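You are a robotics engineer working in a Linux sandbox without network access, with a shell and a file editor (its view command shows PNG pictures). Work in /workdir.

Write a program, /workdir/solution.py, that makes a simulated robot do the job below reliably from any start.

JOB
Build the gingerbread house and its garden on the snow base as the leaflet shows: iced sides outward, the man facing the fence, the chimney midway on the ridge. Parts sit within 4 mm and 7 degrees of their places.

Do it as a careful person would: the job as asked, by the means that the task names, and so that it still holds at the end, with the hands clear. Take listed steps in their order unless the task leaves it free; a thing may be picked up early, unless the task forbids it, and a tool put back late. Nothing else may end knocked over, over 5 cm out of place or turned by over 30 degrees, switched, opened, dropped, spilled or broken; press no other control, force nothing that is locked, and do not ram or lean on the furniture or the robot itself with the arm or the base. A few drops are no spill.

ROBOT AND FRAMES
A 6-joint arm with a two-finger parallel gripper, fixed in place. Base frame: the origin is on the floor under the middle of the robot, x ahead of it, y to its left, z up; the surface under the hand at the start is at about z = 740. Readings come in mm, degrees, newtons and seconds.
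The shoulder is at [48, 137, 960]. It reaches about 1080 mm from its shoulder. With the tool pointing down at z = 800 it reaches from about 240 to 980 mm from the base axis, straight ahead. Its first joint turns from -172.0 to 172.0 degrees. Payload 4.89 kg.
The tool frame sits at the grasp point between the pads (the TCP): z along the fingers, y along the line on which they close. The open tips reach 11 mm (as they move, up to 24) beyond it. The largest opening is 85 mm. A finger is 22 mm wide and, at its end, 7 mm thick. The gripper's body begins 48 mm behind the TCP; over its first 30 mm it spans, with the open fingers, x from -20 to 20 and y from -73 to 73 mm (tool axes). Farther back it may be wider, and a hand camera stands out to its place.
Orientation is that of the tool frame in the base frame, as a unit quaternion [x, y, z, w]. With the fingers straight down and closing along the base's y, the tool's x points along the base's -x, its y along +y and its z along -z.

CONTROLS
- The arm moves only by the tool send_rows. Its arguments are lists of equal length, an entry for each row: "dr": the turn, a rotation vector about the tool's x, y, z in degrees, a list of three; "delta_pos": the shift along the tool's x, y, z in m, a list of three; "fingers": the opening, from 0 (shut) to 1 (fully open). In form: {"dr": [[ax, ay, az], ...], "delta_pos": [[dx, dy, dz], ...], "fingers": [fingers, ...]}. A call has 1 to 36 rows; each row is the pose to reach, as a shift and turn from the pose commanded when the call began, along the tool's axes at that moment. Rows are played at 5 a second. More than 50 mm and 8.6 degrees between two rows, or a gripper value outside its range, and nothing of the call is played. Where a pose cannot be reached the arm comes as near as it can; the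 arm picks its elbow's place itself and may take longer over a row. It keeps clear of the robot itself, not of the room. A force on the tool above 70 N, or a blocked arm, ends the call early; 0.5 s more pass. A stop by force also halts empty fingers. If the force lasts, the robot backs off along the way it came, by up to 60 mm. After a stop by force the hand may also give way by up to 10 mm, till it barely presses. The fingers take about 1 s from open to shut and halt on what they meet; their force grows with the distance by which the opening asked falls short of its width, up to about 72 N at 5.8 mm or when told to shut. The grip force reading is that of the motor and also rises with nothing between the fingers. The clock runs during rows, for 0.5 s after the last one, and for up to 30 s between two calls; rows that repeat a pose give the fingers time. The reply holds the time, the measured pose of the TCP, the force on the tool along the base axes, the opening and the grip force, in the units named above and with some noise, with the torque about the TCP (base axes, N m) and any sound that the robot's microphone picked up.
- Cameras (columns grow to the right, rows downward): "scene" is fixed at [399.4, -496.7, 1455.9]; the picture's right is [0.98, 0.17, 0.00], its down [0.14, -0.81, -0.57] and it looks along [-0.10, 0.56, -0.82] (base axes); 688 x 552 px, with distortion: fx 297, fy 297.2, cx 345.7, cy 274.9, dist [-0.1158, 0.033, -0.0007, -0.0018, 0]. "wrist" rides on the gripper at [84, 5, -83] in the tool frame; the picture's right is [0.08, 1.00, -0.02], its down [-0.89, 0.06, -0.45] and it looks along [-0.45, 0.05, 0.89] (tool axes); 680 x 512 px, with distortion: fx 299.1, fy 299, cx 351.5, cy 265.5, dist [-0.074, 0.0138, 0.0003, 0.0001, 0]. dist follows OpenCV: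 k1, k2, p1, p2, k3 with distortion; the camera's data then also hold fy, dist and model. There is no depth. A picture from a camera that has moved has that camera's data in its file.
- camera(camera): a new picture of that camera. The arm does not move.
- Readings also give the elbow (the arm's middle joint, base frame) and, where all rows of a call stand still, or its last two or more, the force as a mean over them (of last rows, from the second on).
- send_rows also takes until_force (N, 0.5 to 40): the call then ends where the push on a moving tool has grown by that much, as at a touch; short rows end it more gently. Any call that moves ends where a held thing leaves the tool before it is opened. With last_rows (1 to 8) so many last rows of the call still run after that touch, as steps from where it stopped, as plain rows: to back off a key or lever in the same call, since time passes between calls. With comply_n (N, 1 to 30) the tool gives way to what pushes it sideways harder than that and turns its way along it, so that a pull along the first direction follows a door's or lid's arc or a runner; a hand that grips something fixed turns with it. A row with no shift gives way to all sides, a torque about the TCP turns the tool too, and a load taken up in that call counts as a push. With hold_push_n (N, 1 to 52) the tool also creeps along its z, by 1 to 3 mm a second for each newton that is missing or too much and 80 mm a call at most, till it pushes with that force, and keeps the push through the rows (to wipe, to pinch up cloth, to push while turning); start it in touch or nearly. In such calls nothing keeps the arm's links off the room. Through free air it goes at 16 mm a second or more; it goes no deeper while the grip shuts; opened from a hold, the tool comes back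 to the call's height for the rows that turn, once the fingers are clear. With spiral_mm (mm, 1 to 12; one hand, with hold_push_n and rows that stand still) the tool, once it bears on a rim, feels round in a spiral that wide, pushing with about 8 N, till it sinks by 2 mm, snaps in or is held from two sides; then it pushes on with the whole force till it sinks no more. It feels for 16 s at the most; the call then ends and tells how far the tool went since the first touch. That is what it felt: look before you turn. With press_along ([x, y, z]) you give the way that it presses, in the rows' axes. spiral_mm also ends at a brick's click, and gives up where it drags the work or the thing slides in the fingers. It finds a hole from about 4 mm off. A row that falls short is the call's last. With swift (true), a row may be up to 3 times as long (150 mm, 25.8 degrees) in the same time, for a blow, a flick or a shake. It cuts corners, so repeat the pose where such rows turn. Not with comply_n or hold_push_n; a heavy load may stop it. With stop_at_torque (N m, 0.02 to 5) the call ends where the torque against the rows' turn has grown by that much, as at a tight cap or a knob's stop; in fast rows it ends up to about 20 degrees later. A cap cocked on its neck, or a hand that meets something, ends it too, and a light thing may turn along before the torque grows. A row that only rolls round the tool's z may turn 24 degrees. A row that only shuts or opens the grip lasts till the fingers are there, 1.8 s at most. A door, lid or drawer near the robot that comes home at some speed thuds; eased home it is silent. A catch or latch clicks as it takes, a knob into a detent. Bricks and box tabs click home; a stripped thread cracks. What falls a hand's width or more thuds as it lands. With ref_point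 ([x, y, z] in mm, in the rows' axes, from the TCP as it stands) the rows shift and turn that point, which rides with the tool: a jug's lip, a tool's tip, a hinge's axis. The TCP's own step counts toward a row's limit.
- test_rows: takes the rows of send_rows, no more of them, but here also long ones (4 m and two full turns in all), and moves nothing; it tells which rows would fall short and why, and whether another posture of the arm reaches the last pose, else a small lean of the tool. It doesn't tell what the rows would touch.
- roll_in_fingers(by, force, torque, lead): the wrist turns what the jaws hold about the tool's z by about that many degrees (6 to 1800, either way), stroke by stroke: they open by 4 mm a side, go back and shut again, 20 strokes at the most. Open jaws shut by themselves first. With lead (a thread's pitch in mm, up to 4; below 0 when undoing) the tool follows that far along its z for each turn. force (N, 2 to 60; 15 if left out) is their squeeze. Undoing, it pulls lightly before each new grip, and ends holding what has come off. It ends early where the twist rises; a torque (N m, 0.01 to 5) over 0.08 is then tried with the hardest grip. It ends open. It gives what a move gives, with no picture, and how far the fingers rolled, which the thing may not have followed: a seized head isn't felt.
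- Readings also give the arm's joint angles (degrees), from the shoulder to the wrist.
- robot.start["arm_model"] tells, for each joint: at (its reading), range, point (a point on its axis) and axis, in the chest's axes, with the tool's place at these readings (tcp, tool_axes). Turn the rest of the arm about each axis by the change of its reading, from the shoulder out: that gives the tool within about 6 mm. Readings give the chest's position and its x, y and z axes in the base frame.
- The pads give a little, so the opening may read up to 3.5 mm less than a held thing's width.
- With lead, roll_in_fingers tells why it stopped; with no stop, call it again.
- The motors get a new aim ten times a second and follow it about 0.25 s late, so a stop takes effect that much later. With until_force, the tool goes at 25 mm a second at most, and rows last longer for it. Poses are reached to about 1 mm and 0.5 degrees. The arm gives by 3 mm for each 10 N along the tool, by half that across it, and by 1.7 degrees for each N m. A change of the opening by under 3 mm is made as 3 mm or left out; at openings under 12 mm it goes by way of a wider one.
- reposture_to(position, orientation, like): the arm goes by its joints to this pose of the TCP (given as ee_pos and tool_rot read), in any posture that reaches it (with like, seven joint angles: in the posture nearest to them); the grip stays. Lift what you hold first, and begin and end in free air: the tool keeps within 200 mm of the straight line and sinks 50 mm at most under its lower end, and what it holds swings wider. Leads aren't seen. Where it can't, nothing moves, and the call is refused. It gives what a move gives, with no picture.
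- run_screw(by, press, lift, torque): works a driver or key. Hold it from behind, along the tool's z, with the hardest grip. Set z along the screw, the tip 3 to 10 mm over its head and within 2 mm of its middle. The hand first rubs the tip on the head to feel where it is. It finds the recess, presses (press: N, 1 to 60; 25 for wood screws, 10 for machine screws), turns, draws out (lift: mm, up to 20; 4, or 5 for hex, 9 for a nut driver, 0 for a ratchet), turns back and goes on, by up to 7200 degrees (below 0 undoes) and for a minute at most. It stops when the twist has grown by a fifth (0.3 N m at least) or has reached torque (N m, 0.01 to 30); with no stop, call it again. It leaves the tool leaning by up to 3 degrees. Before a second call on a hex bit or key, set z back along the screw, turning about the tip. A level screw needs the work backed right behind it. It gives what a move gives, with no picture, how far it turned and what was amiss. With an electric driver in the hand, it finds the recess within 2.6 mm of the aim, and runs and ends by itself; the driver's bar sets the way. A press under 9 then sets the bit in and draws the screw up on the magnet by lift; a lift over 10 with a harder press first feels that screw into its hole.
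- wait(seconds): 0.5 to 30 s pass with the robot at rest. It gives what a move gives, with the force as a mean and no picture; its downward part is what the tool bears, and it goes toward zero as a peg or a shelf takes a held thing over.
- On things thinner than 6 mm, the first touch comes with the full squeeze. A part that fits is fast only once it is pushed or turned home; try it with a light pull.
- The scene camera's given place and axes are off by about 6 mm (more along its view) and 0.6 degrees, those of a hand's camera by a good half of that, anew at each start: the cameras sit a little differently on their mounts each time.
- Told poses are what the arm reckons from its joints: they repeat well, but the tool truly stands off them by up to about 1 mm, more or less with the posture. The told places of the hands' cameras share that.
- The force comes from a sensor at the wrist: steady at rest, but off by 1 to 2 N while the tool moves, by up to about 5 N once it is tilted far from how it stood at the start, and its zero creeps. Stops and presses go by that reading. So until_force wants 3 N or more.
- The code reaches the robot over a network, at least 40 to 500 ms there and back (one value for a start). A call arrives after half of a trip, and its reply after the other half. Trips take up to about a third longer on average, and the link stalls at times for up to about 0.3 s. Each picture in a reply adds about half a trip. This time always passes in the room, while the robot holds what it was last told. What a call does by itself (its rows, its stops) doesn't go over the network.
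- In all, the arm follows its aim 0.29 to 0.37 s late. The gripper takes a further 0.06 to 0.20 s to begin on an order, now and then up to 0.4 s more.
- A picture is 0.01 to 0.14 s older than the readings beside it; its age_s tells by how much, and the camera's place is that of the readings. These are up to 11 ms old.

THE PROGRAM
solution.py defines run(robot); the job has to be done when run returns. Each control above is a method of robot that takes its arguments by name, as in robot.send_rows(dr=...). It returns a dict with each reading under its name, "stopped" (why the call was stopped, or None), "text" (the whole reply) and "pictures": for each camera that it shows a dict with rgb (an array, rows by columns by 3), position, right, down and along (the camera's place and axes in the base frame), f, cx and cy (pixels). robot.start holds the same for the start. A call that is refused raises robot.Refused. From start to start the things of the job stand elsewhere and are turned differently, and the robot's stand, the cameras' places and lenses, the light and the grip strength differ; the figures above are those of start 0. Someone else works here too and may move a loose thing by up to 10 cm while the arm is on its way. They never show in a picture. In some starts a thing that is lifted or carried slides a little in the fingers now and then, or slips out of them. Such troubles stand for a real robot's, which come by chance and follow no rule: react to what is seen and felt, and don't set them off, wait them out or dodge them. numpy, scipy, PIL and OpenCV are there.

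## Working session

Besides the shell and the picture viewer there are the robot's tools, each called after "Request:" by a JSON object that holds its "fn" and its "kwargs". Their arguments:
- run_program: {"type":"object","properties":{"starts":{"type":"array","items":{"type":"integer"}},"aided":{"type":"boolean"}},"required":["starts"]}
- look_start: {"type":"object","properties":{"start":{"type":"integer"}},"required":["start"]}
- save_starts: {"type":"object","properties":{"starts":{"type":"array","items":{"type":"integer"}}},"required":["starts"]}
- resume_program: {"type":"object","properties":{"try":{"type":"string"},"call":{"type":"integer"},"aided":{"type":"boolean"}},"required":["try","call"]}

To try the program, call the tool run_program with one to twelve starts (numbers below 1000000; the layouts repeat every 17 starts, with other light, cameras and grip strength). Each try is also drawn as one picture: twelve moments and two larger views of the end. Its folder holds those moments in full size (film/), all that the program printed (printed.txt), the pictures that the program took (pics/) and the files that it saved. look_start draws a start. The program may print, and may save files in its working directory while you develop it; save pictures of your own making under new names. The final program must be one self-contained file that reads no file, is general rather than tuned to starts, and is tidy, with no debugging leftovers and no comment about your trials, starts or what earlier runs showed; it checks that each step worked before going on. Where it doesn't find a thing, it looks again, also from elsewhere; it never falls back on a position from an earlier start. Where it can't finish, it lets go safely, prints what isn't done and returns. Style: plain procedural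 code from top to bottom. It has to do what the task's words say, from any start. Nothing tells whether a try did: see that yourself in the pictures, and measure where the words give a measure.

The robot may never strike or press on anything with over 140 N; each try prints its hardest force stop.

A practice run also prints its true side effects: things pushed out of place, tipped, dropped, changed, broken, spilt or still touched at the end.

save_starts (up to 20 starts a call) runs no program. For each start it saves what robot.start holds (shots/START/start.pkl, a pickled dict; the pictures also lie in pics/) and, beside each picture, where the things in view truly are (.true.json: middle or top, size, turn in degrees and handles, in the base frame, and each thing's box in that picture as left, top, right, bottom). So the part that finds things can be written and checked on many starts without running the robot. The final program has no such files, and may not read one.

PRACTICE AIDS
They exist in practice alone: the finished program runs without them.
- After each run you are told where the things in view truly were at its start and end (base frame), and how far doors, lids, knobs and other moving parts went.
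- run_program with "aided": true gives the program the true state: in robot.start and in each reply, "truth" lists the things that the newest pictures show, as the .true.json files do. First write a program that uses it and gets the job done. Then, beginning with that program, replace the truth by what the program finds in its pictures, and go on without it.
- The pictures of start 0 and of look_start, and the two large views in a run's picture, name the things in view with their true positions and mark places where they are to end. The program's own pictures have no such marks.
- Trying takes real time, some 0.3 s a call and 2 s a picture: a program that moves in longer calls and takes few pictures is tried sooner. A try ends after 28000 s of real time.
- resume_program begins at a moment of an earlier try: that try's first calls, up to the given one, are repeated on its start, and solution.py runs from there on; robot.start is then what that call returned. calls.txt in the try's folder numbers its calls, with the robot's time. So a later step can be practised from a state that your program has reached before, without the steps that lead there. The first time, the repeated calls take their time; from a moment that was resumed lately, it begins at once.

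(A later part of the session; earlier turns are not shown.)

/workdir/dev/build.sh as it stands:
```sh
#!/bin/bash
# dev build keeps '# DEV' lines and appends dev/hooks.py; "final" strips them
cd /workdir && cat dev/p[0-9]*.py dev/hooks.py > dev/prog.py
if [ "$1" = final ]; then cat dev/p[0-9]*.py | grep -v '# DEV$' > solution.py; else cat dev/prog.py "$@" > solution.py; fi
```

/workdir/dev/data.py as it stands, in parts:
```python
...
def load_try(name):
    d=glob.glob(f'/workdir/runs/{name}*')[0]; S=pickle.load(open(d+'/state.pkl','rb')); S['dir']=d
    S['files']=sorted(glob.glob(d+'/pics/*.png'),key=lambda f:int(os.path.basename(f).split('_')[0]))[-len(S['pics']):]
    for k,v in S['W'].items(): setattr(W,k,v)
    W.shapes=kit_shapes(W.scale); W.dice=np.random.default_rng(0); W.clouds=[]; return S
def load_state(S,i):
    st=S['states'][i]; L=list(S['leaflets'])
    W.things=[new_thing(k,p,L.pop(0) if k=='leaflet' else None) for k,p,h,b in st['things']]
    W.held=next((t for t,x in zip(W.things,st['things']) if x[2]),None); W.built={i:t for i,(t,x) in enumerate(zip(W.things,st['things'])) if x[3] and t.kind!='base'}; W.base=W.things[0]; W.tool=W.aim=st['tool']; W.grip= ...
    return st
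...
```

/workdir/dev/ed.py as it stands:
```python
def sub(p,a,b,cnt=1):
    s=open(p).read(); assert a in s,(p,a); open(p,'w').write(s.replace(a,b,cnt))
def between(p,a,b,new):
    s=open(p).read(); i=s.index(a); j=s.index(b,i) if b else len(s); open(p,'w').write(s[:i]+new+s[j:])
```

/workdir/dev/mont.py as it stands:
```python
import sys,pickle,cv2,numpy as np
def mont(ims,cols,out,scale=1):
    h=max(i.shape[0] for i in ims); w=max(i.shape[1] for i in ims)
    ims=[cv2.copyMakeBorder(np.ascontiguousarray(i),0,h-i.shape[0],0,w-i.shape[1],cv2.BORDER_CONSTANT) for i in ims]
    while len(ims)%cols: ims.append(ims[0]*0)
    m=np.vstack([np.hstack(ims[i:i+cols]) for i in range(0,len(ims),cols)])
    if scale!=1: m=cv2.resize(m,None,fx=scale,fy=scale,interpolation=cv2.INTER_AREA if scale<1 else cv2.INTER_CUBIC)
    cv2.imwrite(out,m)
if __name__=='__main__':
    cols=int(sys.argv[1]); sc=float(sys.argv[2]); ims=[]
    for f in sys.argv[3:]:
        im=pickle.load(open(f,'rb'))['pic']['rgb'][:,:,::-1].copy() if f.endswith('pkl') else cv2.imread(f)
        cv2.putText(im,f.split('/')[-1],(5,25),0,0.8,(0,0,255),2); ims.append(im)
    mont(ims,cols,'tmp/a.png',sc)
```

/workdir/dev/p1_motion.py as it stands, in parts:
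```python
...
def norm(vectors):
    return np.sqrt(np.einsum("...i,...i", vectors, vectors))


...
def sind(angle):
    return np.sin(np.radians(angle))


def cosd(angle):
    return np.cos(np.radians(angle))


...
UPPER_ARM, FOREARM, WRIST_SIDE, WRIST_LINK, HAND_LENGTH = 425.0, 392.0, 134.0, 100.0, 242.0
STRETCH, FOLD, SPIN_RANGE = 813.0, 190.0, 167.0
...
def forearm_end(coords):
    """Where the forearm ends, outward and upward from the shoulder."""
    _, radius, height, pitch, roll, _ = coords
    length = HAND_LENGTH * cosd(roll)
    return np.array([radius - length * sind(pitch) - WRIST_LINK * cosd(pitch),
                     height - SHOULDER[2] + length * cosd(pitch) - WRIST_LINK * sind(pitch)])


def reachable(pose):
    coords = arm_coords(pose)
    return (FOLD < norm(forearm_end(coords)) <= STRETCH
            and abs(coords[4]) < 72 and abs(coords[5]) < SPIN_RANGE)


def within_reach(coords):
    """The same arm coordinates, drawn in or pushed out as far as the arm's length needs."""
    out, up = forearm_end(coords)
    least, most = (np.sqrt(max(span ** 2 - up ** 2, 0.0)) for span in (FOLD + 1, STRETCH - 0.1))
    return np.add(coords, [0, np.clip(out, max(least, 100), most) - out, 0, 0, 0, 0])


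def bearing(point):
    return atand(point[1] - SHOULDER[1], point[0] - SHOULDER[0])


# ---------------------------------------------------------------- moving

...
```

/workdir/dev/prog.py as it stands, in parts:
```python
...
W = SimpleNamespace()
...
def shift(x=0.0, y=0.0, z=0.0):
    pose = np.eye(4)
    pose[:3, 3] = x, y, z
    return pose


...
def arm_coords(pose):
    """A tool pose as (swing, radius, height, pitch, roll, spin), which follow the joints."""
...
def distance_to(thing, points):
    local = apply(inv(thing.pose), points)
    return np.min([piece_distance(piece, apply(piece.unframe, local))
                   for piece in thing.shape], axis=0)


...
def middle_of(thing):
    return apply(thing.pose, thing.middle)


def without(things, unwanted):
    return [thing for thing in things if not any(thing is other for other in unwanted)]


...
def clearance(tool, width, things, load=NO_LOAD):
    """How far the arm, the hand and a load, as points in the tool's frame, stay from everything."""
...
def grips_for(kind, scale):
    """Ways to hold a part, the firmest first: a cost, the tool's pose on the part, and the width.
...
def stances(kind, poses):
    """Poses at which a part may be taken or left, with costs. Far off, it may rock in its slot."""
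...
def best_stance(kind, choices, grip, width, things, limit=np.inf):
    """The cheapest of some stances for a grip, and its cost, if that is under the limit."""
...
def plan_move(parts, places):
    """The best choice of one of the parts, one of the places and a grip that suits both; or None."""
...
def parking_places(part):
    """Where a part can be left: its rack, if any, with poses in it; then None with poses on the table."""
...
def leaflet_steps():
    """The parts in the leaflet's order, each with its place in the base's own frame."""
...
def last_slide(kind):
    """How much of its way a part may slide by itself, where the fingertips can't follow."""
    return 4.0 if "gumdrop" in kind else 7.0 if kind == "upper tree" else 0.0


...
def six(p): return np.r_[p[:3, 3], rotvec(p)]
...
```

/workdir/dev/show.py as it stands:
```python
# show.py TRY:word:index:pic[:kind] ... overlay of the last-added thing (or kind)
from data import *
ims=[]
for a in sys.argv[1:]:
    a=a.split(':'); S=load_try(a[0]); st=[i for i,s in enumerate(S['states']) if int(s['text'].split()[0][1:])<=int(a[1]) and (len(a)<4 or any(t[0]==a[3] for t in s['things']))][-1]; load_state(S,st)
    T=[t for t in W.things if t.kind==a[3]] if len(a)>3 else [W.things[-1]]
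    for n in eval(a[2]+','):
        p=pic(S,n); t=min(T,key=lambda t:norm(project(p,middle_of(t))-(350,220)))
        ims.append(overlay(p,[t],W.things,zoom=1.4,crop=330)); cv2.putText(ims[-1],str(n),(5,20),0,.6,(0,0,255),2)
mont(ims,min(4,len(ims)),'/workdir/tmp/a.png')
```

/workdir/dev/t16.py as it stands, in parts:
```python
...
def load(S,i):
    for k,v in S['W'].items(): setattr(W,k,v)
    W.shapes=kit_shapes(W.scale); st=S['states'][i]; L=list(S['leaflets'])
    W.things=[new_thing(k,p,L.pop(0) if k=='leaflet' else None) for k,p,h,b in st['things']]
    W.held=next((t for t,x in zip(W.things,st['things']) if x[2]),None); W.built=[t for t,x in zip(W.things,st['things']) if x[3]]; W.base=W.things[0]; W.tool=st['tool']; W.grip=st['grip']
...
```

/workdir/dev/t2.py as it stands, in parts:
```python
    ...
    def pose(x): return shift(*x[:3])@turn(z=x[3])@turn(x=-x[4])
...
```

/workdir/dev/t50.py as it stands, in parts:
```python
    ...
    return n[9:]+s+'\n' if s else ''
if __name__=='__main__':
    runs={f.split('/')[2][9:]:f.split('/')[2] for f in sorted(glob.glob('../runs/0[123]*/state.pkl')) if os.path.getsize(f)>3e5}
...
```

```bash
cd /workdir/dev && grep -E "check window gable" ../runs/039_start258/log.txt | cut -c1-120 | head -6; cat > t52.py <<'E'
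from data import *
import prog, time
def at(name,call,kind):
    S=load_try(name); st=[i for i,s in enumerate(S['states']) if int(s['text'].split()[0][1:])<=call and any(t[0]==kind for t in s['things'])][-1]; load_state(S,st)
    W.steps=leaflet_steps(); W.held=None; W.opening=W.width=85
    part=[t for t in W.things if t.kind==kind and not any(t is b for b in W.built.values())][-1]
    goal=W.base.pose@[p for k,p in W.steps if k==kind][0]@shift(z=last_slide(kind))
    return S,part,goal
def desc(p): return None if not p else ('%.1f'%p.cost,p.width,p.end[2,:3],arm_coords(p.start@p.grip)[3:],arm_coords(p.end@p.grip)[3:])
def report(part,goal):
    k=part.kind; things=without(W.things,[part]); G=grips_for(k,W.scale)
    a=[best_stance(k,stances(k,[part.pose]),g,w,things)[0] is not None for _,g,w in G]
    b=[best_stance(k,stances(k,[goal]),g,w,things)[0] is not None for _,g,w in G]
    lean=lambda m:sorted(set(int(round(np.degrees(np.arccos(np.clip(-g[2,2],-1,1))))) for (_,g,w),x in zip(G,m) if x))
    print(k,six(part.pose),part.pose[2,:3],len(G),'take',sum(a),lean(a),'put',sum(b),lean(b),'both',sum(np.array(a)&b))
    for h,pl in parking_places(part): print('  park',pl[0][:3,3],desc(plan_move([part],pl)))
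if __name__=='__main__':
    prog.blemish=lambda s:0
    for a in sys.argv[1:]:
        a=a.split(':'); S,part,goal=at(a[0],int(a[1]),a[2]); report(part,goal)
E
OMP_NUM_THREADS=1 python3 t52.py "039_start256:679:yellow gumdrop" "039_start257:837:red gumdrop" "039_start255:567:chimney" "039_start255:831:chimney"
```

```text
c69 p35 t170 check window gable 0.57 [-0.1 -0.1 -0.0 -0.0 -0.0 -0.1]
c132 p51 t318 check window gable 0.68 [0.0 -0.4 0.1 -0.7 0.0 -0.2]
c137 p53 t331 check window gable 0.60 [0.3 0.6 0.2 0.2 0.1 0.1] (0.60)
c205 p55 t446 check window gable 0.22 [2.6 3.9 -14.7 0.4 -1.8 -1.1] (0.22)
c209 p57 t453 check window gable 0.32 [0.3 -1.5 -0.7 0.5 -1.3 1.0] (0.32)
c277 p59 t568 check window gable 0.34 [-0.1 1.8 0.2 2.9 0.1 -1.0] (0.34)
yellow gumdrop [461.61   4.81 738.68  42.52 -82.53  42.52] [1. 0. 0.] 1784 take 180 [30, 45, 60, 75, 90, 120, 150] put 28 [0, 15, 30, 60] both 0
  park [ 591.82 -133.95  731.18] None
  park [ 598.42 -143.08  738.68] ('6.4', np.float64(15.023166088075408), array([1., 0., 0.]), array([ -0.  ,   0.  , 105.51]), array([ -0.  ,  -0.  , 126.14]))
red gumdrop [ 614.67  241.89  767.46 -120.2   -14.07 -120.2 ] [1. 0. 0.] 1954 take 0 [] put 32 [15, 30, 45, 60] both 0
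  park [449.21 626.89 741.13] None
  park [461.23 630.84 749.54] None
chimney [709.7  817.04 756.16 -44.45 -81.81 -44.45] [1. 0. 0.] 5920 take 0 [] put 2756 [0, 15, 30, 45, 60] both 0
  park [586.19  74.3  740.79] None
  park [602.38  64.2  756.16] None
  park [602.38  64.2  756.16] None
  park [602.38  64.2  752.74] None
  park [602.38  64.2  752.74] None
chimney [710.15 817.63 756.16 -44.47 -81.81 -44.47] [1. 0. 0.] 5920 take 0 [] put 2756 [0, 15, 30, 45, 60] both 0
  park [586.19  74.3  740.79] None
  park [602.38  64.2  756.16] None
  park [602.38  64.2  756.16] None
  park [602.38  64.2  752.74] None
  park [602.38  64.2  752.74] None
```

```bash
cd /workdir/dev && tail -12 ../runs/039_start257/log.txt | cut -c1-200; awk '{c=substr($1,2)+0} c>=400' ../runs/039_start260/log.txt | grep -E "DROP|SEEK|FOUND|TROUBLE|closer| == |found" | cut -c1-130 | head -22; cat p4_finding.py; grep -n "def find_all" -A36 p6_travel.py | cut -d- -f2-
```

```text
c999 p230 t1858 fits (0.74 -0.16 -0.15 0.00 0.00 -0.00 0.01 0.02)
c1007 p234 t1869 closer 0.81 [600.4 235.5 767.1 -125.6 -3.6 -125.6]
c1007 p234 t1869 FOUND red gumdrop 0.81 [599.8 235.4 767.5 -125.5 -3.8 -125.5] T?
c1007 p234 t1869 DRAG red gumdrop [0.0 0.0 -163.0] -200.00 40.00
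c1024 p239 t1923 REPLY  {'out of reach, approached as far as the arm can': "row 1 (row 1: the arm would meet the robot's body; short by 13.0 mm and 0.0 degrees)"} [-1.4 0.3 -1.2]
c1024 p239 t1923 TROUBLE the arm was stopped on its way
c1025 p239 t1924 REPLY  {'out of reach, approached as far as the arm can': "row 1 (row 1: the arm would meet the robot's body; short by 16.0 mm and 0.0 degrees)"} [-1.5 0.3 -1.4]
c1025 p239 t1924 TROUBLE the arm was stopped on its way
c1026 p239 t1925 REPLY  {'out of reach, approached as far as the arm can': "row 1 (row 1: the arm would meet the robot's body; short by 16.0 mm and 0.0 degrees)"} [-1.4 0.5 -1.4]
c1026 p239 t1925 TROUBLE the arm was stopped on its way
c1027 p239 t1926 REPLY  {'out of reach, approached as far as the arm can': "row 1 (row 1: the arm would meet the robot's body; short by 34.0 mm and 0.0 degrees)"} [-1.4 0.3 -1.4]
c1027 p239 t1926 end
c406 p88 t770 == chimney 2.01 [0.0 0.0 14.2] [0.1 -0.1 -84.4] [0.0 -0.1 -73.1] 27.26
c423 p90 t801 DROP chimney 11 20 211.38
c423 p90 t801 TROUBLE the arm was stopped on its way
c450 p100 t846 SEEK chimney [661.3 445.6 911.9 0.0 -0.3 -77.1] [393.2 684.3 741.4 0.1 -0.1 -42.0]
c458 p104 t873 closer 0.11 [829.2 196.5 741.5 0.0 -0.0 151.8]
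c466 p108 t884 closer 0.07 [752.1 203.4 759.5 -0.0 0.0 -3.7]
c474 p112 t896 closer 0.03 [713.2 731.2 741.6 -0.0 0.0 170.1]
c492 p121 t933 closer (0.18 0.07 0.08 0.06 0.08 0.09 0.13 0.11 0.12 0.01 0.10 0.10 0.43 0.00 0.00 0.00 0.00 0.00)
c492 p121 t933 == chimney 20.19 [-21.0 0.0 32.0] [26.4 -14.8 27.3] [-14.9 -26.2 121.0] 27.26
c497 p123 t944 TROUBLE the chimney is not where it was
c518 p133 t983 SEEK chimney [894.2 571.5 741.5 0.0 0.0 0.6] [393.2 684.3 741.4 0.1 -0.1 -42.0]
c526 p137 t1014 closer 0.02 [699.9 186.7 777.1 -99.9 42.8 99.9]
c534 p141 t1025 closer 0.14 [567.9 241.3 759.5 0.0 0.0 82.6]
c534 p141 t1025 TROUBLE the chimney is lost
c554 p151 t1062 SEEK chimney [894.2 571.5 741.5 0.0 0.0 0.6] [393.2 684.3 741.4 0.1 -0.1 -42.0]
c562 p155 t1096 closer 0.04 [559.1 173.6 777.1 -78.9 -62.5 -78.9]
c570 p159 t1107 closer 0.02 [698.9 188.5 777.1 -101.2 41.3 101.2]
c570 p159 t1107 TROUBLE the chimney is lost
c590 p169 t1143 SEEK chimney [894.2 571.5 741.5 0.0 0.0 0.6] [393.2 684.3 741.4 0.1 -0.1 -42.0]
c598 p173 t1177 closer 0.02 [700.1 187.5 777.1 -35.0 -85.0 -35.0]
c606 p177 t1188 closer 0.14 [568.2 241.5 759.5 0.0 0.0 82.5]
c606 p177 t1188 TROUBLE the chimney is lost


# ---------------------------------------------------------------- finding the base

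def rays(picture, pixels):
    """The directions in which pixels look."""
    bent = (np.reshape(pixels, (-1, 1, 2)) - picture.centre) / picture.focal
    straight = cv2.undistortPoints(bent, np.eye(3), picture.dist)[:, 0]
    return np.c_[straight, np.ones(len(straight))] @ camera_of(picture)[:3, :3].T


def on_level(picture, pixels, height):
    eye, ways = camera_of(picture)[:3, 3], rays(picture, pixels)
    return eye + ways * (height - eye[2]) / np.minimum(ways[:, 2:], -0.05)


def white_plates(picture):
    """Poses and scales of bright patches that are shaped like the base's top."""
    whiteness = picture.rgb.min(axis=2)
    for level in np.linspace(0.45, 0.85, 5) * np.percentile(whiteness, 99):
        mask = cv2.morphologyEx((whiteness > level).astype(np.uint8), cv2.MORPH_OPEN, np.ones((3, 3)))
        for contour in cv2.findContours(mask, cv2.RETR_LIST, cv2.CHAIN_APPROX_NONE)[0]:
            if len(contour) > 150:
                outline = on_level(picture, contour, W.table + BASE_TOP)[:, :2].astype(np.float32)
                middle, sides, angle = cv2.minAreaRect(outline)
                scales = np.sort(sides) / (237, 277)
                filled = cv2.contourArea(outline) / (np.prod(sides) + 1)
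                if abs(scales - 1).max() < 0.2 and filled > 0.75:
                    pose = shift(*middle, W.table) @ turn(z=angle + 90 * (sides[0] < sides[1]))
                    yield filled - 2 * np.ptp(scales), pose, scales.mean()


def calibrate(pose, scale, pictures, rounds=((18, 14, 11, 9), (8, 6, 5, 4), (3, 2, 2, 1.5))):
    """Fit the base's pose, the kit's scale and the camera's seat on the hand, all at once."""
    seat = W.mount_error
    for radii in rounds:
        base = new_thing("base", pose, kit_shapes(scale)["base"])

        def pixels_for(picture, points, trial):
            points = apply(nudged(pose, trial) @ pose, apply(inv(pose), points) * (1 + trial[6] / 100))
            return project(picture, points, picture.told @ seat @ shift(*trial[7:10]) @ turn(*trial[10:]))

        values, share = fit_edges(pictures, [visible_edges(picture, [base]) for picture in pictures],
                                  pixels_for, np.zeros(13), [20, 20, 20, 0, 0, 5, 5, 5, 5, 5, 1, 1, 1], radii)
        pose, scale = nudged(pose, values) @ pose, scale * (1 + values[6] / 100)
        seat = seat @ shift(*values[7:10]) @ turn(*values[10:])
    return share, pose, scale, seat


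# ---------------------------------------------------------------- depth

def depth_points(left, right):
    """Points and their colours from two pictures side by side, in the left camera's frame."""
    camera, other = camera_of(left), camera_of(right)
    baseline = norm(other[:3, 3] - camera[:3, 3])
    across = unit(other[:3, 3] - camera[:3, 3])
    down = unit(np.cross(camera[:3, 2], across))
    columns, rows = np.meshgrid(np.arange(-440, 360), np.arange(-260, 260))
    ways = np.dstack([columns / 300, rows / 300, np.ones(rows.shape)]) @ [across, down, np.cross(across, down)]
    images, usable = [], []
    for picture in (left, right):
        pixels = project(picture, camera_of(picture)[:3, 3] + ways)
        images.append(sample(picture.rgb, pixels).astype(np.uint8))
        usable.append(in_frame(picture, pixels, 2) & (sample(hand_mask(picture), pixels) == 0))
    matcher = cv2.StereoSGBM_create(8, 96, 5, 500, 2400, 1, 31, 12, 80, 1, cv2.STEREO_SGBM_MODE_SGBM_3WAY)
    disparity = matcher.compute(*images) / 16
    partner = np.clip(np.arange(rows.shape[1]) - disparity, 0, None).astype(int)
    good = (disparity > 12) & usable[0] & np.take_along_axis(usable[1], partner, axis=1)
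    return ways[good] * (300 * baseline / disparity[good, None]) @ camera[:3, :3], images[0][good]


def hand_mask(picture):
    if "hand" not in picture.cache:
        mask = np.zeros(picture.rgb.shape[:2], np.uint8)
        for piece in picture.hand.shape:
            pixels = project(picture, apply(picture.hand.pose, piece.edges[:, 0]))
            if (pixels[:, 0] > -999).any():
                cv2.fillConvexPoly(mask, cv2.convexHull(pixels[pixels[:, 0] > -999].astype(np.int32)), 1)
        picture.cache["hand"] = cv2.dilate(mask, np.ones((17, 17)))
    return picture.cache["hand"]
249:def find_all(kinds, pictures):
    """Add things of these kinds to the known ones, looking from elsewhere if need be. True if all are found."""
    missing = list(kinds)
    swings = bearing(W.base.pose[:3, 3]) + np.arange(-80, 51, 18)
    for further in ([], [(swing, 760, W.table + 260, 25, 0, 160) for swing in swings],
                    [(swing, 400, W.table + 260, -10, 0, 0) for swing in swings[::-1]]):
        if missing:
            pictures = pictures + pictures_from(further)
        for kind in list(missing):
            group = find(kind, pictures)
            if group:
                W.things += group
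                missing.remove(kind)
                update_clutter()
    return not missing
```

```bash
cd /workdir/dev && sed -n 1,95p p6_travel.py; sed -n 106,248p p6_travel.py
```

```text
# ---------------------------------------------------------------- keeping clear

ROOMY = 25.0
NO_LOAD = np.empty((0, 3))


def arm_points(tool):
    """Points along the forearm and the wrist's links, and the room that each needs."""
    coords = arm_coords(tool)
    end = forearm_end(coords)
    bend = np.clip((norm(end) ** 2 + UPPER_ARM ** 2 - FOREARM ** 2) / (2 * norm(end) * UPPER_ARM), -1, 1)
    rise = atand(end[1], end[0]) + np.degrees(np.arccos(bend))
    corners = apply(shift(*SHOULDER) @ turn(z=coords[0]), [
        (UPPER_ARM * cosd(rise), 0, UPPER_ARM * sind(rise)), (end[0], 0, end[1]), (end[0], WRIST_SIDE, end[1])])
    corners = np.r_[corners, apply(tool, [(0, 0, -HAND_LENGTH), (0, 0, -200)])]
    points = np.linspace(corners[:-1], corners[1:], 9).reshape(-1, 3)
    return points, np.where(norm(points - corners[1]) < 1, 88.0, 68.0)


def clearance(tool, width, things, load=NO_LOAD):
    """How far the arm, the hand and a load, as points in the tool's frame, stay from everything."""
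    points, room = hand_points(round(width))
    links, link_room = arm_points(tool)
    points = np.r_[apply(tool, points), links, apply(tool, load)]
    room = np.r_[room, link_room, np.zeros(len(load))]
    height = points[:, 2] - room - W.table
    least = min(ROOMY, height.min(), max(3.0, (height - W.clutter[cells_of(points)]).min()))
    for thing in things:
        near = norm(points - middle_of(thing)) < room + (thing.radius + max(least, 0))
        if near.any():
            least = min(least, (distance_to(thing, points[near]) - room[near]).min())
    return least


def surroundings():
    return without(W.things, [W.held])


def load_points():
    return apply(inv(W.grip), edge_points(W.held.shape)) if W.held else NO_LOAD


# ---------------------------------------------------------------- getting about

def sweep(start, end):
    """Poses that take the arm evenly from one set of arm coordinates to another."""
    for count in range(1, 300):
        poses = [arm_pose(within_reach(coords)) for coords in np.linspace(start, end, count + 1)]
        steps = (gap(a, b) for a, b in zip(poses, poses[1:]))
        if all(distance < 42 and angle < 8 for distance, angle in steps):
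            return poses[1:] + poses[-1:]
    raise Trouble("there is no smooth way there")


def room_at(pose):
    return clearance(pose, max(W.width, W.opening), surroundings(), load_points())


def lead_out(pose):
    """Poses from this one to where the arm can rise freely: back along the tool, if need be."""
    ways = []
    for back in (0, 40, 80):
        poses = [pose @ shift(z=-step) for step in range(0, back + 1, 20)]
        rising = [shift(z=rise) @ poses[-1] for rise in range(15, 151, 15)]
        if reachable(poses[-1]) or not back:
            ways.append((min(10, *map(room_at, poses + rising)) - back / 50, poses))
    return max(ways, key=lambda way: way[0])[1]


def travel(target):
    """Go to a pose in free air, over whatever is in the way or may have been put there."""
    leaving, arriving = lead_out(W.aim), lead_out(target)[::-1]
    start, end = arm_coords(leaving[-1]), arm_coords(arriving[0])
    tightest = min(map(room_at, leaving + arriving))
    lowest = max(start[2], end[2])
    if norm(W.aim[:2, 3] - target[:2, 3]) > 70:
        hanging = max(30, *(-(load_points() @ pose[2, :3]).min(initial=0) for pose in (W.aim, target)))
        lowest = max(lowest, W.table + 60 + hanging)
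    ways = []
    for height in np.arange(lowest, max(lowest, W.table + 430) + 1, 30):
        corners = [start, *[np.r_[coords[:2], height, coords[3:]] for coords in (start, end)], end]
        legs = [sweep(a, b) if abs(a - b).max() > 0.1 else [] for a, b in zip(corners, corners[1:])]
        up, over, down = (min(map(room_at, leg), default=ROOMY) for leg in legs)
        if min(up, over, down) > min(tightest - 1, 1.5):
            ways.append((min(over, 20) + min(up, down, 8), leaving[1:] + sum(legs, []) + arriving))
            if over >= (20 if len(legs[1]) > 3 else 0.8 * tightest):
                break
    if not ways:
        raise Trouble("there is no free way for the arm")
    if not follow(max(ways, key=lambda way: way[0])[1]):
        raise Trouble("the arm was stopped on its way")



# ---------------------------------------------------------------- looking

def hand_at(pose):
    return new_thing("hand", pose, hand_shape(round(W.width))[:-1])


def take_picture():
    if W.held:
        W.held.pose = W.tool @ inv(W.grip)
    W.picture = as_picture(W.robot.camera(camera="wrist")["pictures"]["wrist"], hand_at(W.tool))
    return W.picture


def view_of(point, distance, pitch, roll, spin):
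    """Arm coordinates from which the hand's camera sees a point past the fingers."""
    spot = apply(W.mount, distance * unit(np.array([0, -0.15, 1])))
    coords = np.array([bearing(point), 600, 900, pitch, roll, spin], float)
    for _ in range(8):
        miss = apply(turn(z=-coords[0]), point - apply(arm_pose(coords), spot))
        coords[:3] += atand(miss[1], norm((point - SHOULDER)[:2])), miss[0], miss[2]
    return coords


def roomy_pose(coords):
    """The nearest pose, inward and upward, at which the hand has ample room; or None."""
    for back in range(0, 161, 20):
        pose = arm_pose(within_reach(np.add(coords, [0, -0.6 * back, back, 0, 0, 0])))
        if reachable(pose) and clearance(pose, OPEN, surroundings(), load_points()) >= ROOMY:
            return pose
    return None


def pictures_from(views, opening=OPEN):
    pictures = []
    for pose in map(roomy_pose, views):
        if pose is not None:
            travel(pose)
            if not W.held:
                set_fingers(opening)
            pictures.append(take_picture())
    return pictures


def second_view(pose, thing):
    """Arm coordinates near a pose from which a thing shows well, and at a wide angle to the view from there."""
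    middle, points = middle_of(thing), apply(thing.pose, edge_points(thing.shape)[::7])
    first, spin = unit((pose @ W.mount)[:3, 3] - middle), arm_coords(pose)[5]

    def merit(view):
        tool = roomy_pose(view)
        if tool is None:
            return 0.0
        picture = SimpleNamespace(**{**vars(W.picture), "told": tool @ W.mount, "hand": hand_at(tool)})
        way = picture.told[:3, 3] - middle
        shown = in_sight(picture, points, None, without(W.things, [thing])).mean()
        return min(0.5, norm(np.cross(unit(way), first))) * shown / max(norm(way), 200)

    return max([arm_coords(pose @ shift(-10, side, -25)) for side in (-85, 85)]
               + [view_of(middle, 200, *lean, spin) for lean in ((0, -20), (0, 20), (25, 0), (-20, 0))], key=merit)


def clouds_from(views, baseline):
    """Take a pair of pictures from each view. Returns each left picture with its depth points and their colours."""
    clouds = []
    for view in views:
        for first in pictures_from([view]):
            beside = {side: shift(*side * baseline * first.told[:3, 0]) @ W.aim for side in (1, -1)}
            side = max(beside, key=lambda side: room_at(beside[side]) * reachable(beside[side]))
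            travel(arm_pose(within_reach(arm_coords(beside[side]))))
            left, right = (first, take_picture())[::side]
            clouds.append((left, *depth_points(left, right)))
    return clouds


def scan(swings, radius):
    """Look down from along an arc, and map what stands there."""
    W.clouds += clouds_from([(swing, radius, W.table + 330, 0, 0, 0) for swing in swings], 40)
    W.things = [thing for thing in W.things if thing.kind != "leaflet"] + find_leaflets(W.clouds)
    W.heights = height_map(W.clouds)
    update_clutter()


def look_at(point, distance=230, count=2):
    spin = float(np.clip(arm_coords(W.tool)[5], -150, 150))
    leans = [(5, -12), (5, 12), (25, 0), (-15, 0)][:count]
    return pictures_from([view_of(point, distance, pitch, roll, spin) for pitch, roll in leans])


# ---------------------------------------------------------------- the survey

BASE_VIEWS = ((300, 0, 0, 0), (280, 22, 0, 0), (250, 0, -20, 80), (250, 15, 0, 160),
              (250, -20, 0, 0), (250, 0, 20, -80), (250, 0, 0, -160))


def best_plate(pictures):
    plates = [plate for picture in pictures for plate in white_plates(picture)]
    return max(plates, key=lambda plate: plate[0])[1:] if plates else None


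def find_base():
    """Scan the table, find the base and set the camera right by it."""
    plate = best_plate([as_picture(W.robot.camera(camera="scene")["pictures"]["scene"])])
    middle = bearing((plate[0] if plate else W.tool)[:3, 3])
    for aside in (0, 50, -50):
        scan(middle + aside + np.array([-65, -38, -11, 16]), 430)
        scan(middle + aside + np.array([28, 10, -8, -26, -44, -62]), 750)
        pictures = [cloud[0] for cloud in W.clouds]
        plate = best_plate(pictures)
        if plate:
            pose, scale = plate
            pictures += pictures_from([view_of(apply(pose, (0, 0, 40)), *view) for view in BASE_VIEWS])
            fits = [calibrate(pose @ turn(z=half_turn), scale, pictures) for half_turn in (0, 180)]
            share, pose, scale, seat = max(fits, key=lambda fit: fit[0])
            if share > 0.58:
                W.mount_error, W.scale, W.table, W.shapes = seat, scale, pose[2, 3], kit_shapes(scale)
                W.base = new_thing("base", pose)
                W.white = measure_white(pictures)
                W.things = [W.base, *find_leaflets(W.clouds)]
                W.heights = height_map(W.clouds)
                update_clutter()
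                return pictures
    raise Trouble("the snow base was not found")


def find(kind, pictures):
    """A further thing of that kind, as its group, or None. Doubtful places get a close look."""
    fits = candidates(kind, pictures)
    scores = [fit[0] for fit in fits] + [0, 0]
    note("find", kind, scores[:3], fits[0][1][0].pose[:3, 3] if fits else "")  # DEV
    if scores[0] > 0.33 and scores[0] - scores[1] > 0.27:
        return fits[0][1]
    closer = []
    for score, group in fits[:3]:
        if score > max(0.12, scores[0] - 0.27):
            spot = apply(group[0].pose, np.multiply(SPOTS[kind][2], W.scale))
            views = look_at(spot, 200 + SPOTS[kind][1], 3)
            closer += [fit_at(kind, rest, spot[:2], views) for rest in likely_poses(kind)]
    score, group = max(closer, key=lambda fit: fit[0], default=(0, None))
    note("closer", [fit[0] for fit in closer])  # DEV
    return group if score > 0.35 else None
```

```bash
cd /workdir/dev && OMP_NUM_THREADS=1 python3 - <<'E'
from data import *
S=load_try('039_start257')
for c,o,r in S['calls'][-9:]:
    t=shift(*r['ee_pos']); t[:3,:3]=Rotation.from_quat(r['tool_rot']).as_matrix(); k=arm_coords(t)
    print(c,k.round(),norm(forearm_end(k)).round(),r['joint angles'])
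E
grep -l "meet the robot" ../runs/*/log.txt | wc -l; grep -h "out of reach" ../runs/03[2-9]*/log.txt | sed 's/.*(row [0-9]*: //; s/; short.*//' | sort | uniq -c; sed -n 75,93p p1_motion.py
```

```text
1014 [ 20. 414. 983.   0.  -0.  -0.] 410.0 [20.3, -6.1, 0.0, 119.8, 114.0, 90.0, -0.2]
1016 [ 28. 438. 984.   0.   0.   7.] 429.0 [27.6, -2.8, 0.0, 116.7, 114.2, 90.1, 7.1]
1018 [ 42. 491. 963. -15. -20.  60.] 517.0 [42.4, 13.3, 0.0, 101.7, 100.1, 110.1, 60.3]
1020 [ 45. 540. 942. -16. -20.  63.] 554.0 [44.6, 20.9, 0.0, 94.6, 99.8, 109.5, 62.6]
1022 [ 38. 366. 958.  25. -15. 150.] 243.0 [37.6, -18.7, 0.0, 145.6, 151.8, 105.3, 150.1]
1024 [ 38. 366. 968.  25. -15. 150.] 251.0 [37.6, -20.1, 0.0, 144.5, 149.3, 105.3, 150.0]
1025 [ 38. 366. 968.  25. -15. 150.] 251.0 [37.6, -20.1, 0.0, 144.5, 149.3, 105.3, 150.0]
1026 [ 38. 366. 968.  25. -15. 150.] 251.0 [37.6, -20.1, 0.0, 144.5, 149.3, 105.3, 150.0]
1027 [ 38. 366. 968.  25. -15. 150.] 251.0 [37.6, -20.1, 0.0, 144.5, 149.3, 105.3, 150.0]
2
      5 the arm would meet the robot's body
    return np.degrees(np.arctan2(y, x))


# ---------------------------------------------------------------- the arm

SHOULDER = np.array([60.0, 0.0, 960.0])
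UPPER_ARM, FOREARM, WRIST_SIDE, WRIST_LINK, HAND_LENGTH = 425.0, 392.0, 134.0, 100.0, 242.0
STRETCH, FOLD, SPIN_RANGE = 813.0, 190.0, 167.0
OPEN = 85.0
DOWN = np.diag([-1.0, 1.0, -1.0, 1.0])


def arm_coords(pose):
    """A tool pose as (swing, radius, height, pitch, roll, spin), which follow the joints."""
    wrist = pose[:3, 3] - HAND_LENGTH * pose[:3, 2] - SHOULDER
    side = min(1.0, WRIST_SIDE / norm(wrist[:2]))
    swing = atand(wrist[1], wrist[0]) - np.degrees(np.arcsin(side))
    local = turn(z=-swing) @ shift(-SHOULDER[0]) @ pose
    pitch = atand(local[0, 2], -local[2, 2])
```

```bash
cd /workdir/dev && grep "meet the robot" ../runs/0[0-3][0-8]*/log.txt | cut -c1-220; OMP_NUM_THREADS=1 python3 - <<'E'
from data import *
J=[];N=[]
for f in sorted(glob.glob('/workdir/runs/*/state.pkl')):
    try: S=pickle.load(open(f,'rb'))
    except Exception as e: continue
    for c,o,r in S.get('calls',[]):
        if 'joint angles' in r: J.append(r['joint angles']); N.append(f.split('/')[-2]+':%d'%c)
J=np.array(J); print(len(J),J.min(0),J.max(0))
seen=set()
for i in np.argsort(J[:,1])[:400]:
    k=N[i].split(':')[0]
    if k not in seen and len(seen)<12: seen.add(k); print(N[i],J[i])
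print(np.percentile(J[:,1],[.1,.5,1,2]),np.percentile(J[:,3],[98,99,99.9]),np.percentile(J[:,4],[98,99,99.9]))
E
```

```text
../runs/032_start221/log.txt:c600 p116 t1062 REPLY  {'out of reach, approached as far as the arm can': "row 22 (row 22: the arm would meet the robot's body; short by 6.0 mm and 0.0 degrees)"} [-0.1 -1.1 0.2]
49698 [ -94.3  -43.6    0.     1.1   42.8   29.5 -166.7] [ 87.7  97.    0.  159.6 253.3 149.4 161.1]
018_start218:354 [ -69.2  -43.6    0.   129.    72.2   83.2 -154. ]
037_start251:59 [  -3.5  -43.3    0.   137.6   99.2   77.9 -150.1]
030_start231:523 [-44.7 -38.1   0.  151.  138.2  70.2 -99.8]
039_start261:1012 [-67.3 -37.7   0.  151.1 138.6  70.1 -99.9]
032_start236:442 [ -48.7  -35.2    0.   153.3  142.9   69.7 -100.2]
035_start245:451 [-23.2 -35.    0.  153.3 143.3  70.1 -99.7]
039_start257:958 [-16.  -30.4   0.  153.3 147.8  70.2 -99.9]
037_start250:327 [-21.6 -28.6   0.  153.5 150.   89.8 -15.4]
039_start255:61 [ -11.4  -28.6    0.   153.4  149.8   90.1 -149.7]
035_start242:663 [-48.5 -26.1   0.  153.5 152.8  70.2 -99.7]
039_start256:676 [-19.8 -24.3   0.  153.4 154.1  90.3 -15.9]
027_start226:349 [-61.3 -23.5   0.  153.6 130.   69.9 145.2]
[-20.13  -8.55  -7.5   -3.7 ] [137.91 144.1  153.2 ] [208.5 210.3 244.5]
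```

```bash
cd /workdir/dev && OMP_NUM_THREADS=1 python3 - <<'E'
from data import *
S=load_try('032_start221')
for c,o,r in S['calls']:
    if 597<=c<=602: print(c,r['joint angles'],r['ee_pos'],r['elbow'])
S=load_try('039_start257'); print(S['calls'][-1][2]['elbow'],S['calls'][-1][2]['ee_pos'])
E=[];N=[]
for f in sorted(glob.glob('/workdir/runs/*/state.pkl')):
    S=pickle.load(open(f,'rb'))
    for c,o,r in S.get('calls',[]):
        if 'joint angles' in r: E.append(r['joint angles']); N.append(f.split('/')[-2]+':%d'%c)
E=np.array(E)
for a in range(-90,90,10):
    m=(E[:,0]>=a)&(E[:,0]<a+10)
    if m.any(): print(a,E[m,1].min(),E[m,3].max(),end=' | ')
E
python3 - <<'E'
import pickle,glob
s=pickle.load(open(sorted(glob.glob('/workdir/shots/*/start.pkl'))[0],'rb'))
for j in s['arm_model']['joints'] if 'joints' in s['arm_model'] else [s['arm_model']]: print(j)
E
```

```text
598 [-11.8, 20.6, 0.0, 116.0, 136.7, 109.9, 5.2] [579.0, -55.9, 845.7] [207.8, -24.0, 1358.0]
600 [-21.9, 42.5, 0.0, 159.5, 253.2, 96.1, 4.9] [462.7, -45.4, 837.4] [328.9, -100.9, 1274.2]
602 [-17.9, 42.7, 0.0, 157.8, 251.0, 101.4, 9.3] [465.1, -40.4, 831.7] [336.0, -81.9, 1272.0]
[-59.9, -84.1, 1359.0] [307.4, 279.0, 967.8]
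-90 -14.7 153.9 | -80 -7.7 153.0 | -70 -43.6 153.6 | -60 -18.8 153.1 | -50 -38.1 153.5 | -40 -27.3 153.5 | -30 -41.0 159.5 | -20 -30.4 159.6 | -10 -43.3 153.4 | 0 -18.7 157.8 | 10 -37.7 151.0 | 20 -20.9 153.3 | 30 -20.1 145.6 | 40 -8.5 129.6 | 50 -8.8 126.7 | 60 -8.8 130.1 | 70 -8.8 130.7 | 80 -8.7 113.3 | {'at': [5.08, 2.34, 0.0, 107.62, 109.99, 90.0, 5.0], 'range': [[-170.0, 170.0], [-95.0, 112.0], [0.0, 0.0], [2.0, 164.0], [-66.0, 273.0], [-170.0, 170.0], [-175.0, 175.0]], 'point': [[60.0, 0.0, 0.0], [47.8, 137.5, 0.0], [47.8, 137.5, 0.0], [76.7, 8.5, 424.6], [443.7, 41.1, 290.8], [432.4, 167.6, 290.8], [532.1, 176.5, 190.8]], 'axis': [[0.0, 0.0, 1.0], [-0.0885, 0.9961, 0.0], [0.0, 0.0, 0.0], [-0.0885, 0.9961, 0.0], [0.0885, -0.9961, 0.0], [-0.9961, -0.0885, -0.0004], [0.0004, 0.0, -1.0]], 'slides': [False, False, False, False, False, False, False], 'tcp': [532.1, 176.5, 48.8], 'tool_axes': [[-1.0, -0.0013, -0.0004], [-0.0013, 1.0, 0.0], [0.0004, 0.0, -1.0]]}
```

```bash
cd /workdir && python3 -c "
import cv2,glob
im=cv2.imread('runs/039_start257/film.png'); cv2.imwrite('tmp/a.png',im[600:,:640])"
```

```text
(no output)
```

View /workdir/tmp/a.png

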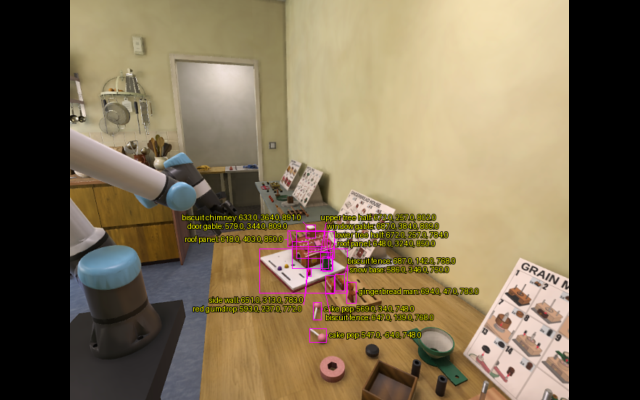

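```bash
cd /workdir/dev && python3 - <<'E'
from ed import *
sub('p1_motion.py','''STRETCH, FOLD, SPIN_RANGE = 813.0, 190.0, 167.0
''','''STRETCH, FOLD, SPIN_RANGE = 813.0, 190.0, 167.0
REARMOST_ELBOW = UPPER_ARM * np.array([-sind(14), cosd(14)])
''')
between('p1_motion.py','def reachable(pose):','def bearing(point):','''def reachable(pose):
    coords = arm_coords(pose)
    end = forearm_end(coords)
    return (FOLD < norm(end) <= STRETCH and norm(end - REARMOST_ELBOW) > FOREARM
            and abs(coords[4]) < 72 and abs(coords[5]) < SPIN_RANGE)


def within_reach(coords):
    """The same arm coordinates, drawn in or pushed out as far as the arm's length needs."""
    def out_for(span, pivot=(0, 0)):
        return pivot[0] + np.sqrt(max(span ** 2 - (up - pivot[1]) ** 2, 0.0))

    out, up = forearm_end(coords)
    least = max(100, out_for(FOLD + 1), out_for(FOREARM + 1, REARMOST_ELBOW))
    return np.add(coords, [0, np.clip(out, least, out_for(STRETCH - 0.1)) - out, 0, 0, 0, 0])


''')
E
sed -n '/^def blobs\|^SPOTS/,$p' p5_things.py | head -130
```

```text
SPOTS = {"wall rack": (None, 60, (0, 0, 50)),
         "figure rack": ("green", 70, (-5, 38, 45)),
         "roof": ("pink", 11, (0, -4.7, 20)),
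         "chimney": ("white", 14, (0, 0, 40)),
         "pop": ("pink", 10, (0, 0, POP_STICK)),
         "window gable": ("brown", 50, (0, 0, 48)),
         "door gable": ("brown", 50, (0, 0, 48)),
         "side wall": ("brown", 40, (0, 0, 35)),
         "fence": ("brown", 25, (0, 0, 20)),
         "man": ("brown", 20, (0, 0, 32)),
         "lower tree": ("green", 20, (0, 0, 35)),
         "upper tree": ("green", 20, (0, 0, 25)),
         **{colour + " gumdrop": (colour, 8, (0, 0, 14)) for colour in GUMDROP_HOLES}}

# How far a fit may shift and turn a thing, along and about x, y and z.
ON_TABLE, ANYHOW = (6, 6, 0.5, 0.2, 0.2, 6), (4, 4, 3, 4, 4, 4)


def is_round(kind):
    return kind == "pop" or "gumdrop" in kind


def on_table(kind, tilt):
    return shift(z=W.table - apply(tilt, edge_points(W.shapes[kind]))[:, 2].min()) @ tilt


def resting_poses(kind):
    """The ways in which a thing rests on the table, the handiest first. Lying, its top is toward -x."""
    face, back, side, other_side = (turn(y=-90) @ turn(z=angle) for angle in (90, 270, 0, 180))
    if kind == "pop":
        tilts = [turn(y=-81.5)]
    elif kind in ("side wall", "chimney"):
        tilts = [np.eye(4), side, other_side, turn(y=180), face, back]
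    elif kind == "roof" or kind in RACKED:
        tilts = [np.eye(4)]
    else:
        tilts = [np.eye(4), side] if is_round(kind) else [np.eye(4), face, back]
    return [on_table(kind, tilt) for tilt in tilts]


def likely_poses(kind):
    """The poses in which a loose thing is looked for: flat parts lie, and a pop may be propped up."""
    rests = resting_poses(kind)
    if kind == "pop":
        return rests + [rests[0] @ nudged(shift(z=POP_STICK * W.scale), (0, 0, 0, 0, -18, 0))]
    return rests[-2:] if kind in FLAT else rests


def group_at(kind, pose):
    """A thing, followed by the parts that stand in it if it is a rack."""
    return [new_thing(kind, pose)] + [
        new_thing(part, pose @ shift(x * W.scale, y * W.scale, RACK_FLOOR * W.scale))
        for part, x, y in RACKED.get(kind, [])]


def best_pictures(pictures, point, others, count):
    around = point + 12 * np.array([(0, 0, 1), (1, 1, 0), (1, -1, 0), (-1, 1, 0), (-1, -1, 0)])
    seeing = [picture for picture in pictures if in_sight(picture, around, None, others).mean() > 0.5]
    return sorted(seeing, key=lambda picture: norm(camera_of(picture)[:3, 3] - point))[:count]


def best_fit(group, pictures, radius, yaws=(0,), spread=ON_TABLE, pivot=None, besides=()):
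    """Fit things anew, within a radius and some turns. Returns the score and the move."""
    pivot = shift(*middle_of(group[0])) if pivot is None else pivot
    others = without(W.things, [*group, *besides])
    moves = [pivot @ turn(z=yaw) @ inv(pivot) for yaw in yaws]
    shifts = disc_of_shifts(radius, np.interp(radius, (4, 10, 60), (1, 2, 4.5)), pivot[:3, :2].T)
    fits = []
    for _, move in search(group, pictures[:3], moves, shifts, others, 2 + (radius > 4))[:4]:
        nudge, share = refine(moved(group, move), pictures, spread, others, move @ pivot)
        emptied = len(group) <= len(RACKED.get(group[0].kind, []))
        colour = 0.6 if emptied else colour_fit(moved(group, nudge @ move), pictures, others)
        fits.append((share * np.sqrt(colour), nudge @ move))
    return max(fits, key=lambda fit: fit[0])


def fit_at(kind, rest, place, pictures, other_spot=None):
    """The best fit of a resting thing with its spot near a place: its score and its group."""
    _, radius, spot = other_spot or SPOTS[kind]
    rest = shift(z=floor_height(place)) @ rest
    spot = apply(rest, np.multiply(spot, W.scale))
    pivot = shift(*place, spot[2])
    group = group_at(kind, shift(*place - spot[:2]) @ rest)
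    pictures = best_pictures(pictures, pivot[:3, 3], W.things, 5)
    if not pictures:
        return 0.0, group
    step = {"chimney": 15, "roof": 6}.get(kind, 30 if "gumdrop" in kind else 8)
    yaws = [0] if "gumdrop" in kind and rest[2, 2] > 0.9 else range(0, 360, step)
    score, move = best_fit(group, pictures, 0.75 * radius, yaws, ON_TABLE, pivot)
    score *= np.interp(norm(place - W.base.pose[:2, 3]), (600, 900), (1, 0.6))
    return score * (1 if kind == "pop" or rest[2, 2] > 0.9 else 0.85), moved(group, move)


def candidates(kind, pictures):
    """Fits of a kind of thing at the places where its spot may show, the best first."""
    colour, radius, spot = SPOTS[kind]
    rests = likely_poses(kind)
    height = apply(rests[0], np.multiply(spot, W.scale))[2]
    field = colour_map(pictures, colour, height + floor_height(GRID)) if colour else 1.0 * (abs(W.heights - 90) < 45)
    places = [place for place in peaks(field, radius, 12)
              if all(distance_to(thing, [(*place, height + floor_height(place))])[0] > 3 for thing in W.things)]
    fits = []
    for place in places[:6]:
        fits.append(max((fit_at(kind, rest, place, pictures) for rest in rests), key=lambda fit: fit[0]))
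        if fits[-1][0] > 0.48 and "gumdrop" not in kind:
            break
    return sorted(fits, key=lambda fit: -fit[0])


def update_clutter():
    """Take the known things out of the map of heights; what is left, widened, is clutter."""
    W.heights[W.heights < 26] = 0
    for thing in W.things:
        raised = np.nonzero(W.heights * (norm(GRID - middle_of(thing)[:2]) < thing.radius + 45))
        top, margin = (290, 40) if thing.kind == "leaflet" else (110, 22)
        columns = level(W.table)[raised] + np.arange(5, top, 20)[:, None, None] * (0, 0, 1)
        W.heights[raised] *= distance_to(thing, columns).min(axis=0) > margin
    W.clutter = ndimage.maximum_filter(ndimage.grey_opening(W.heights, 2), 5)
```

```bash
cd /workdir/dev && ./build.sh && OMP_NUM_THREADS=1 python3 - <<'E'
from t52 import *
S,part,goal=at('039_start255',567,'chimney'); k='chimney'; things=without(W.things,[part])
out=[]
for f,g,w in grips_for(k,W.scale):
    for _,p in stances(k,[part.pose]):
        t=p@g
        if t[2,2]<-.3 and reachable(t):
            c=clearance(t,w+8,[])
            if c>0: out.append((clearance(t,w+8,things),c,arm_coords(t).round()))
print(len(out),sorted(out,key=lambda o:-o[0])[:2])
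print([(t.kind,distance_to(t,[middle_of(part)]).round()) for t in things if distance_to(t,[middle_of(part)])[0]<170])
E
OMP_NUM_THREADS=1 python3 show.py "039_start255:567:172,173,174,175:chimney"
```

```text
0 []
[('wall rack', array([88.]))]
```

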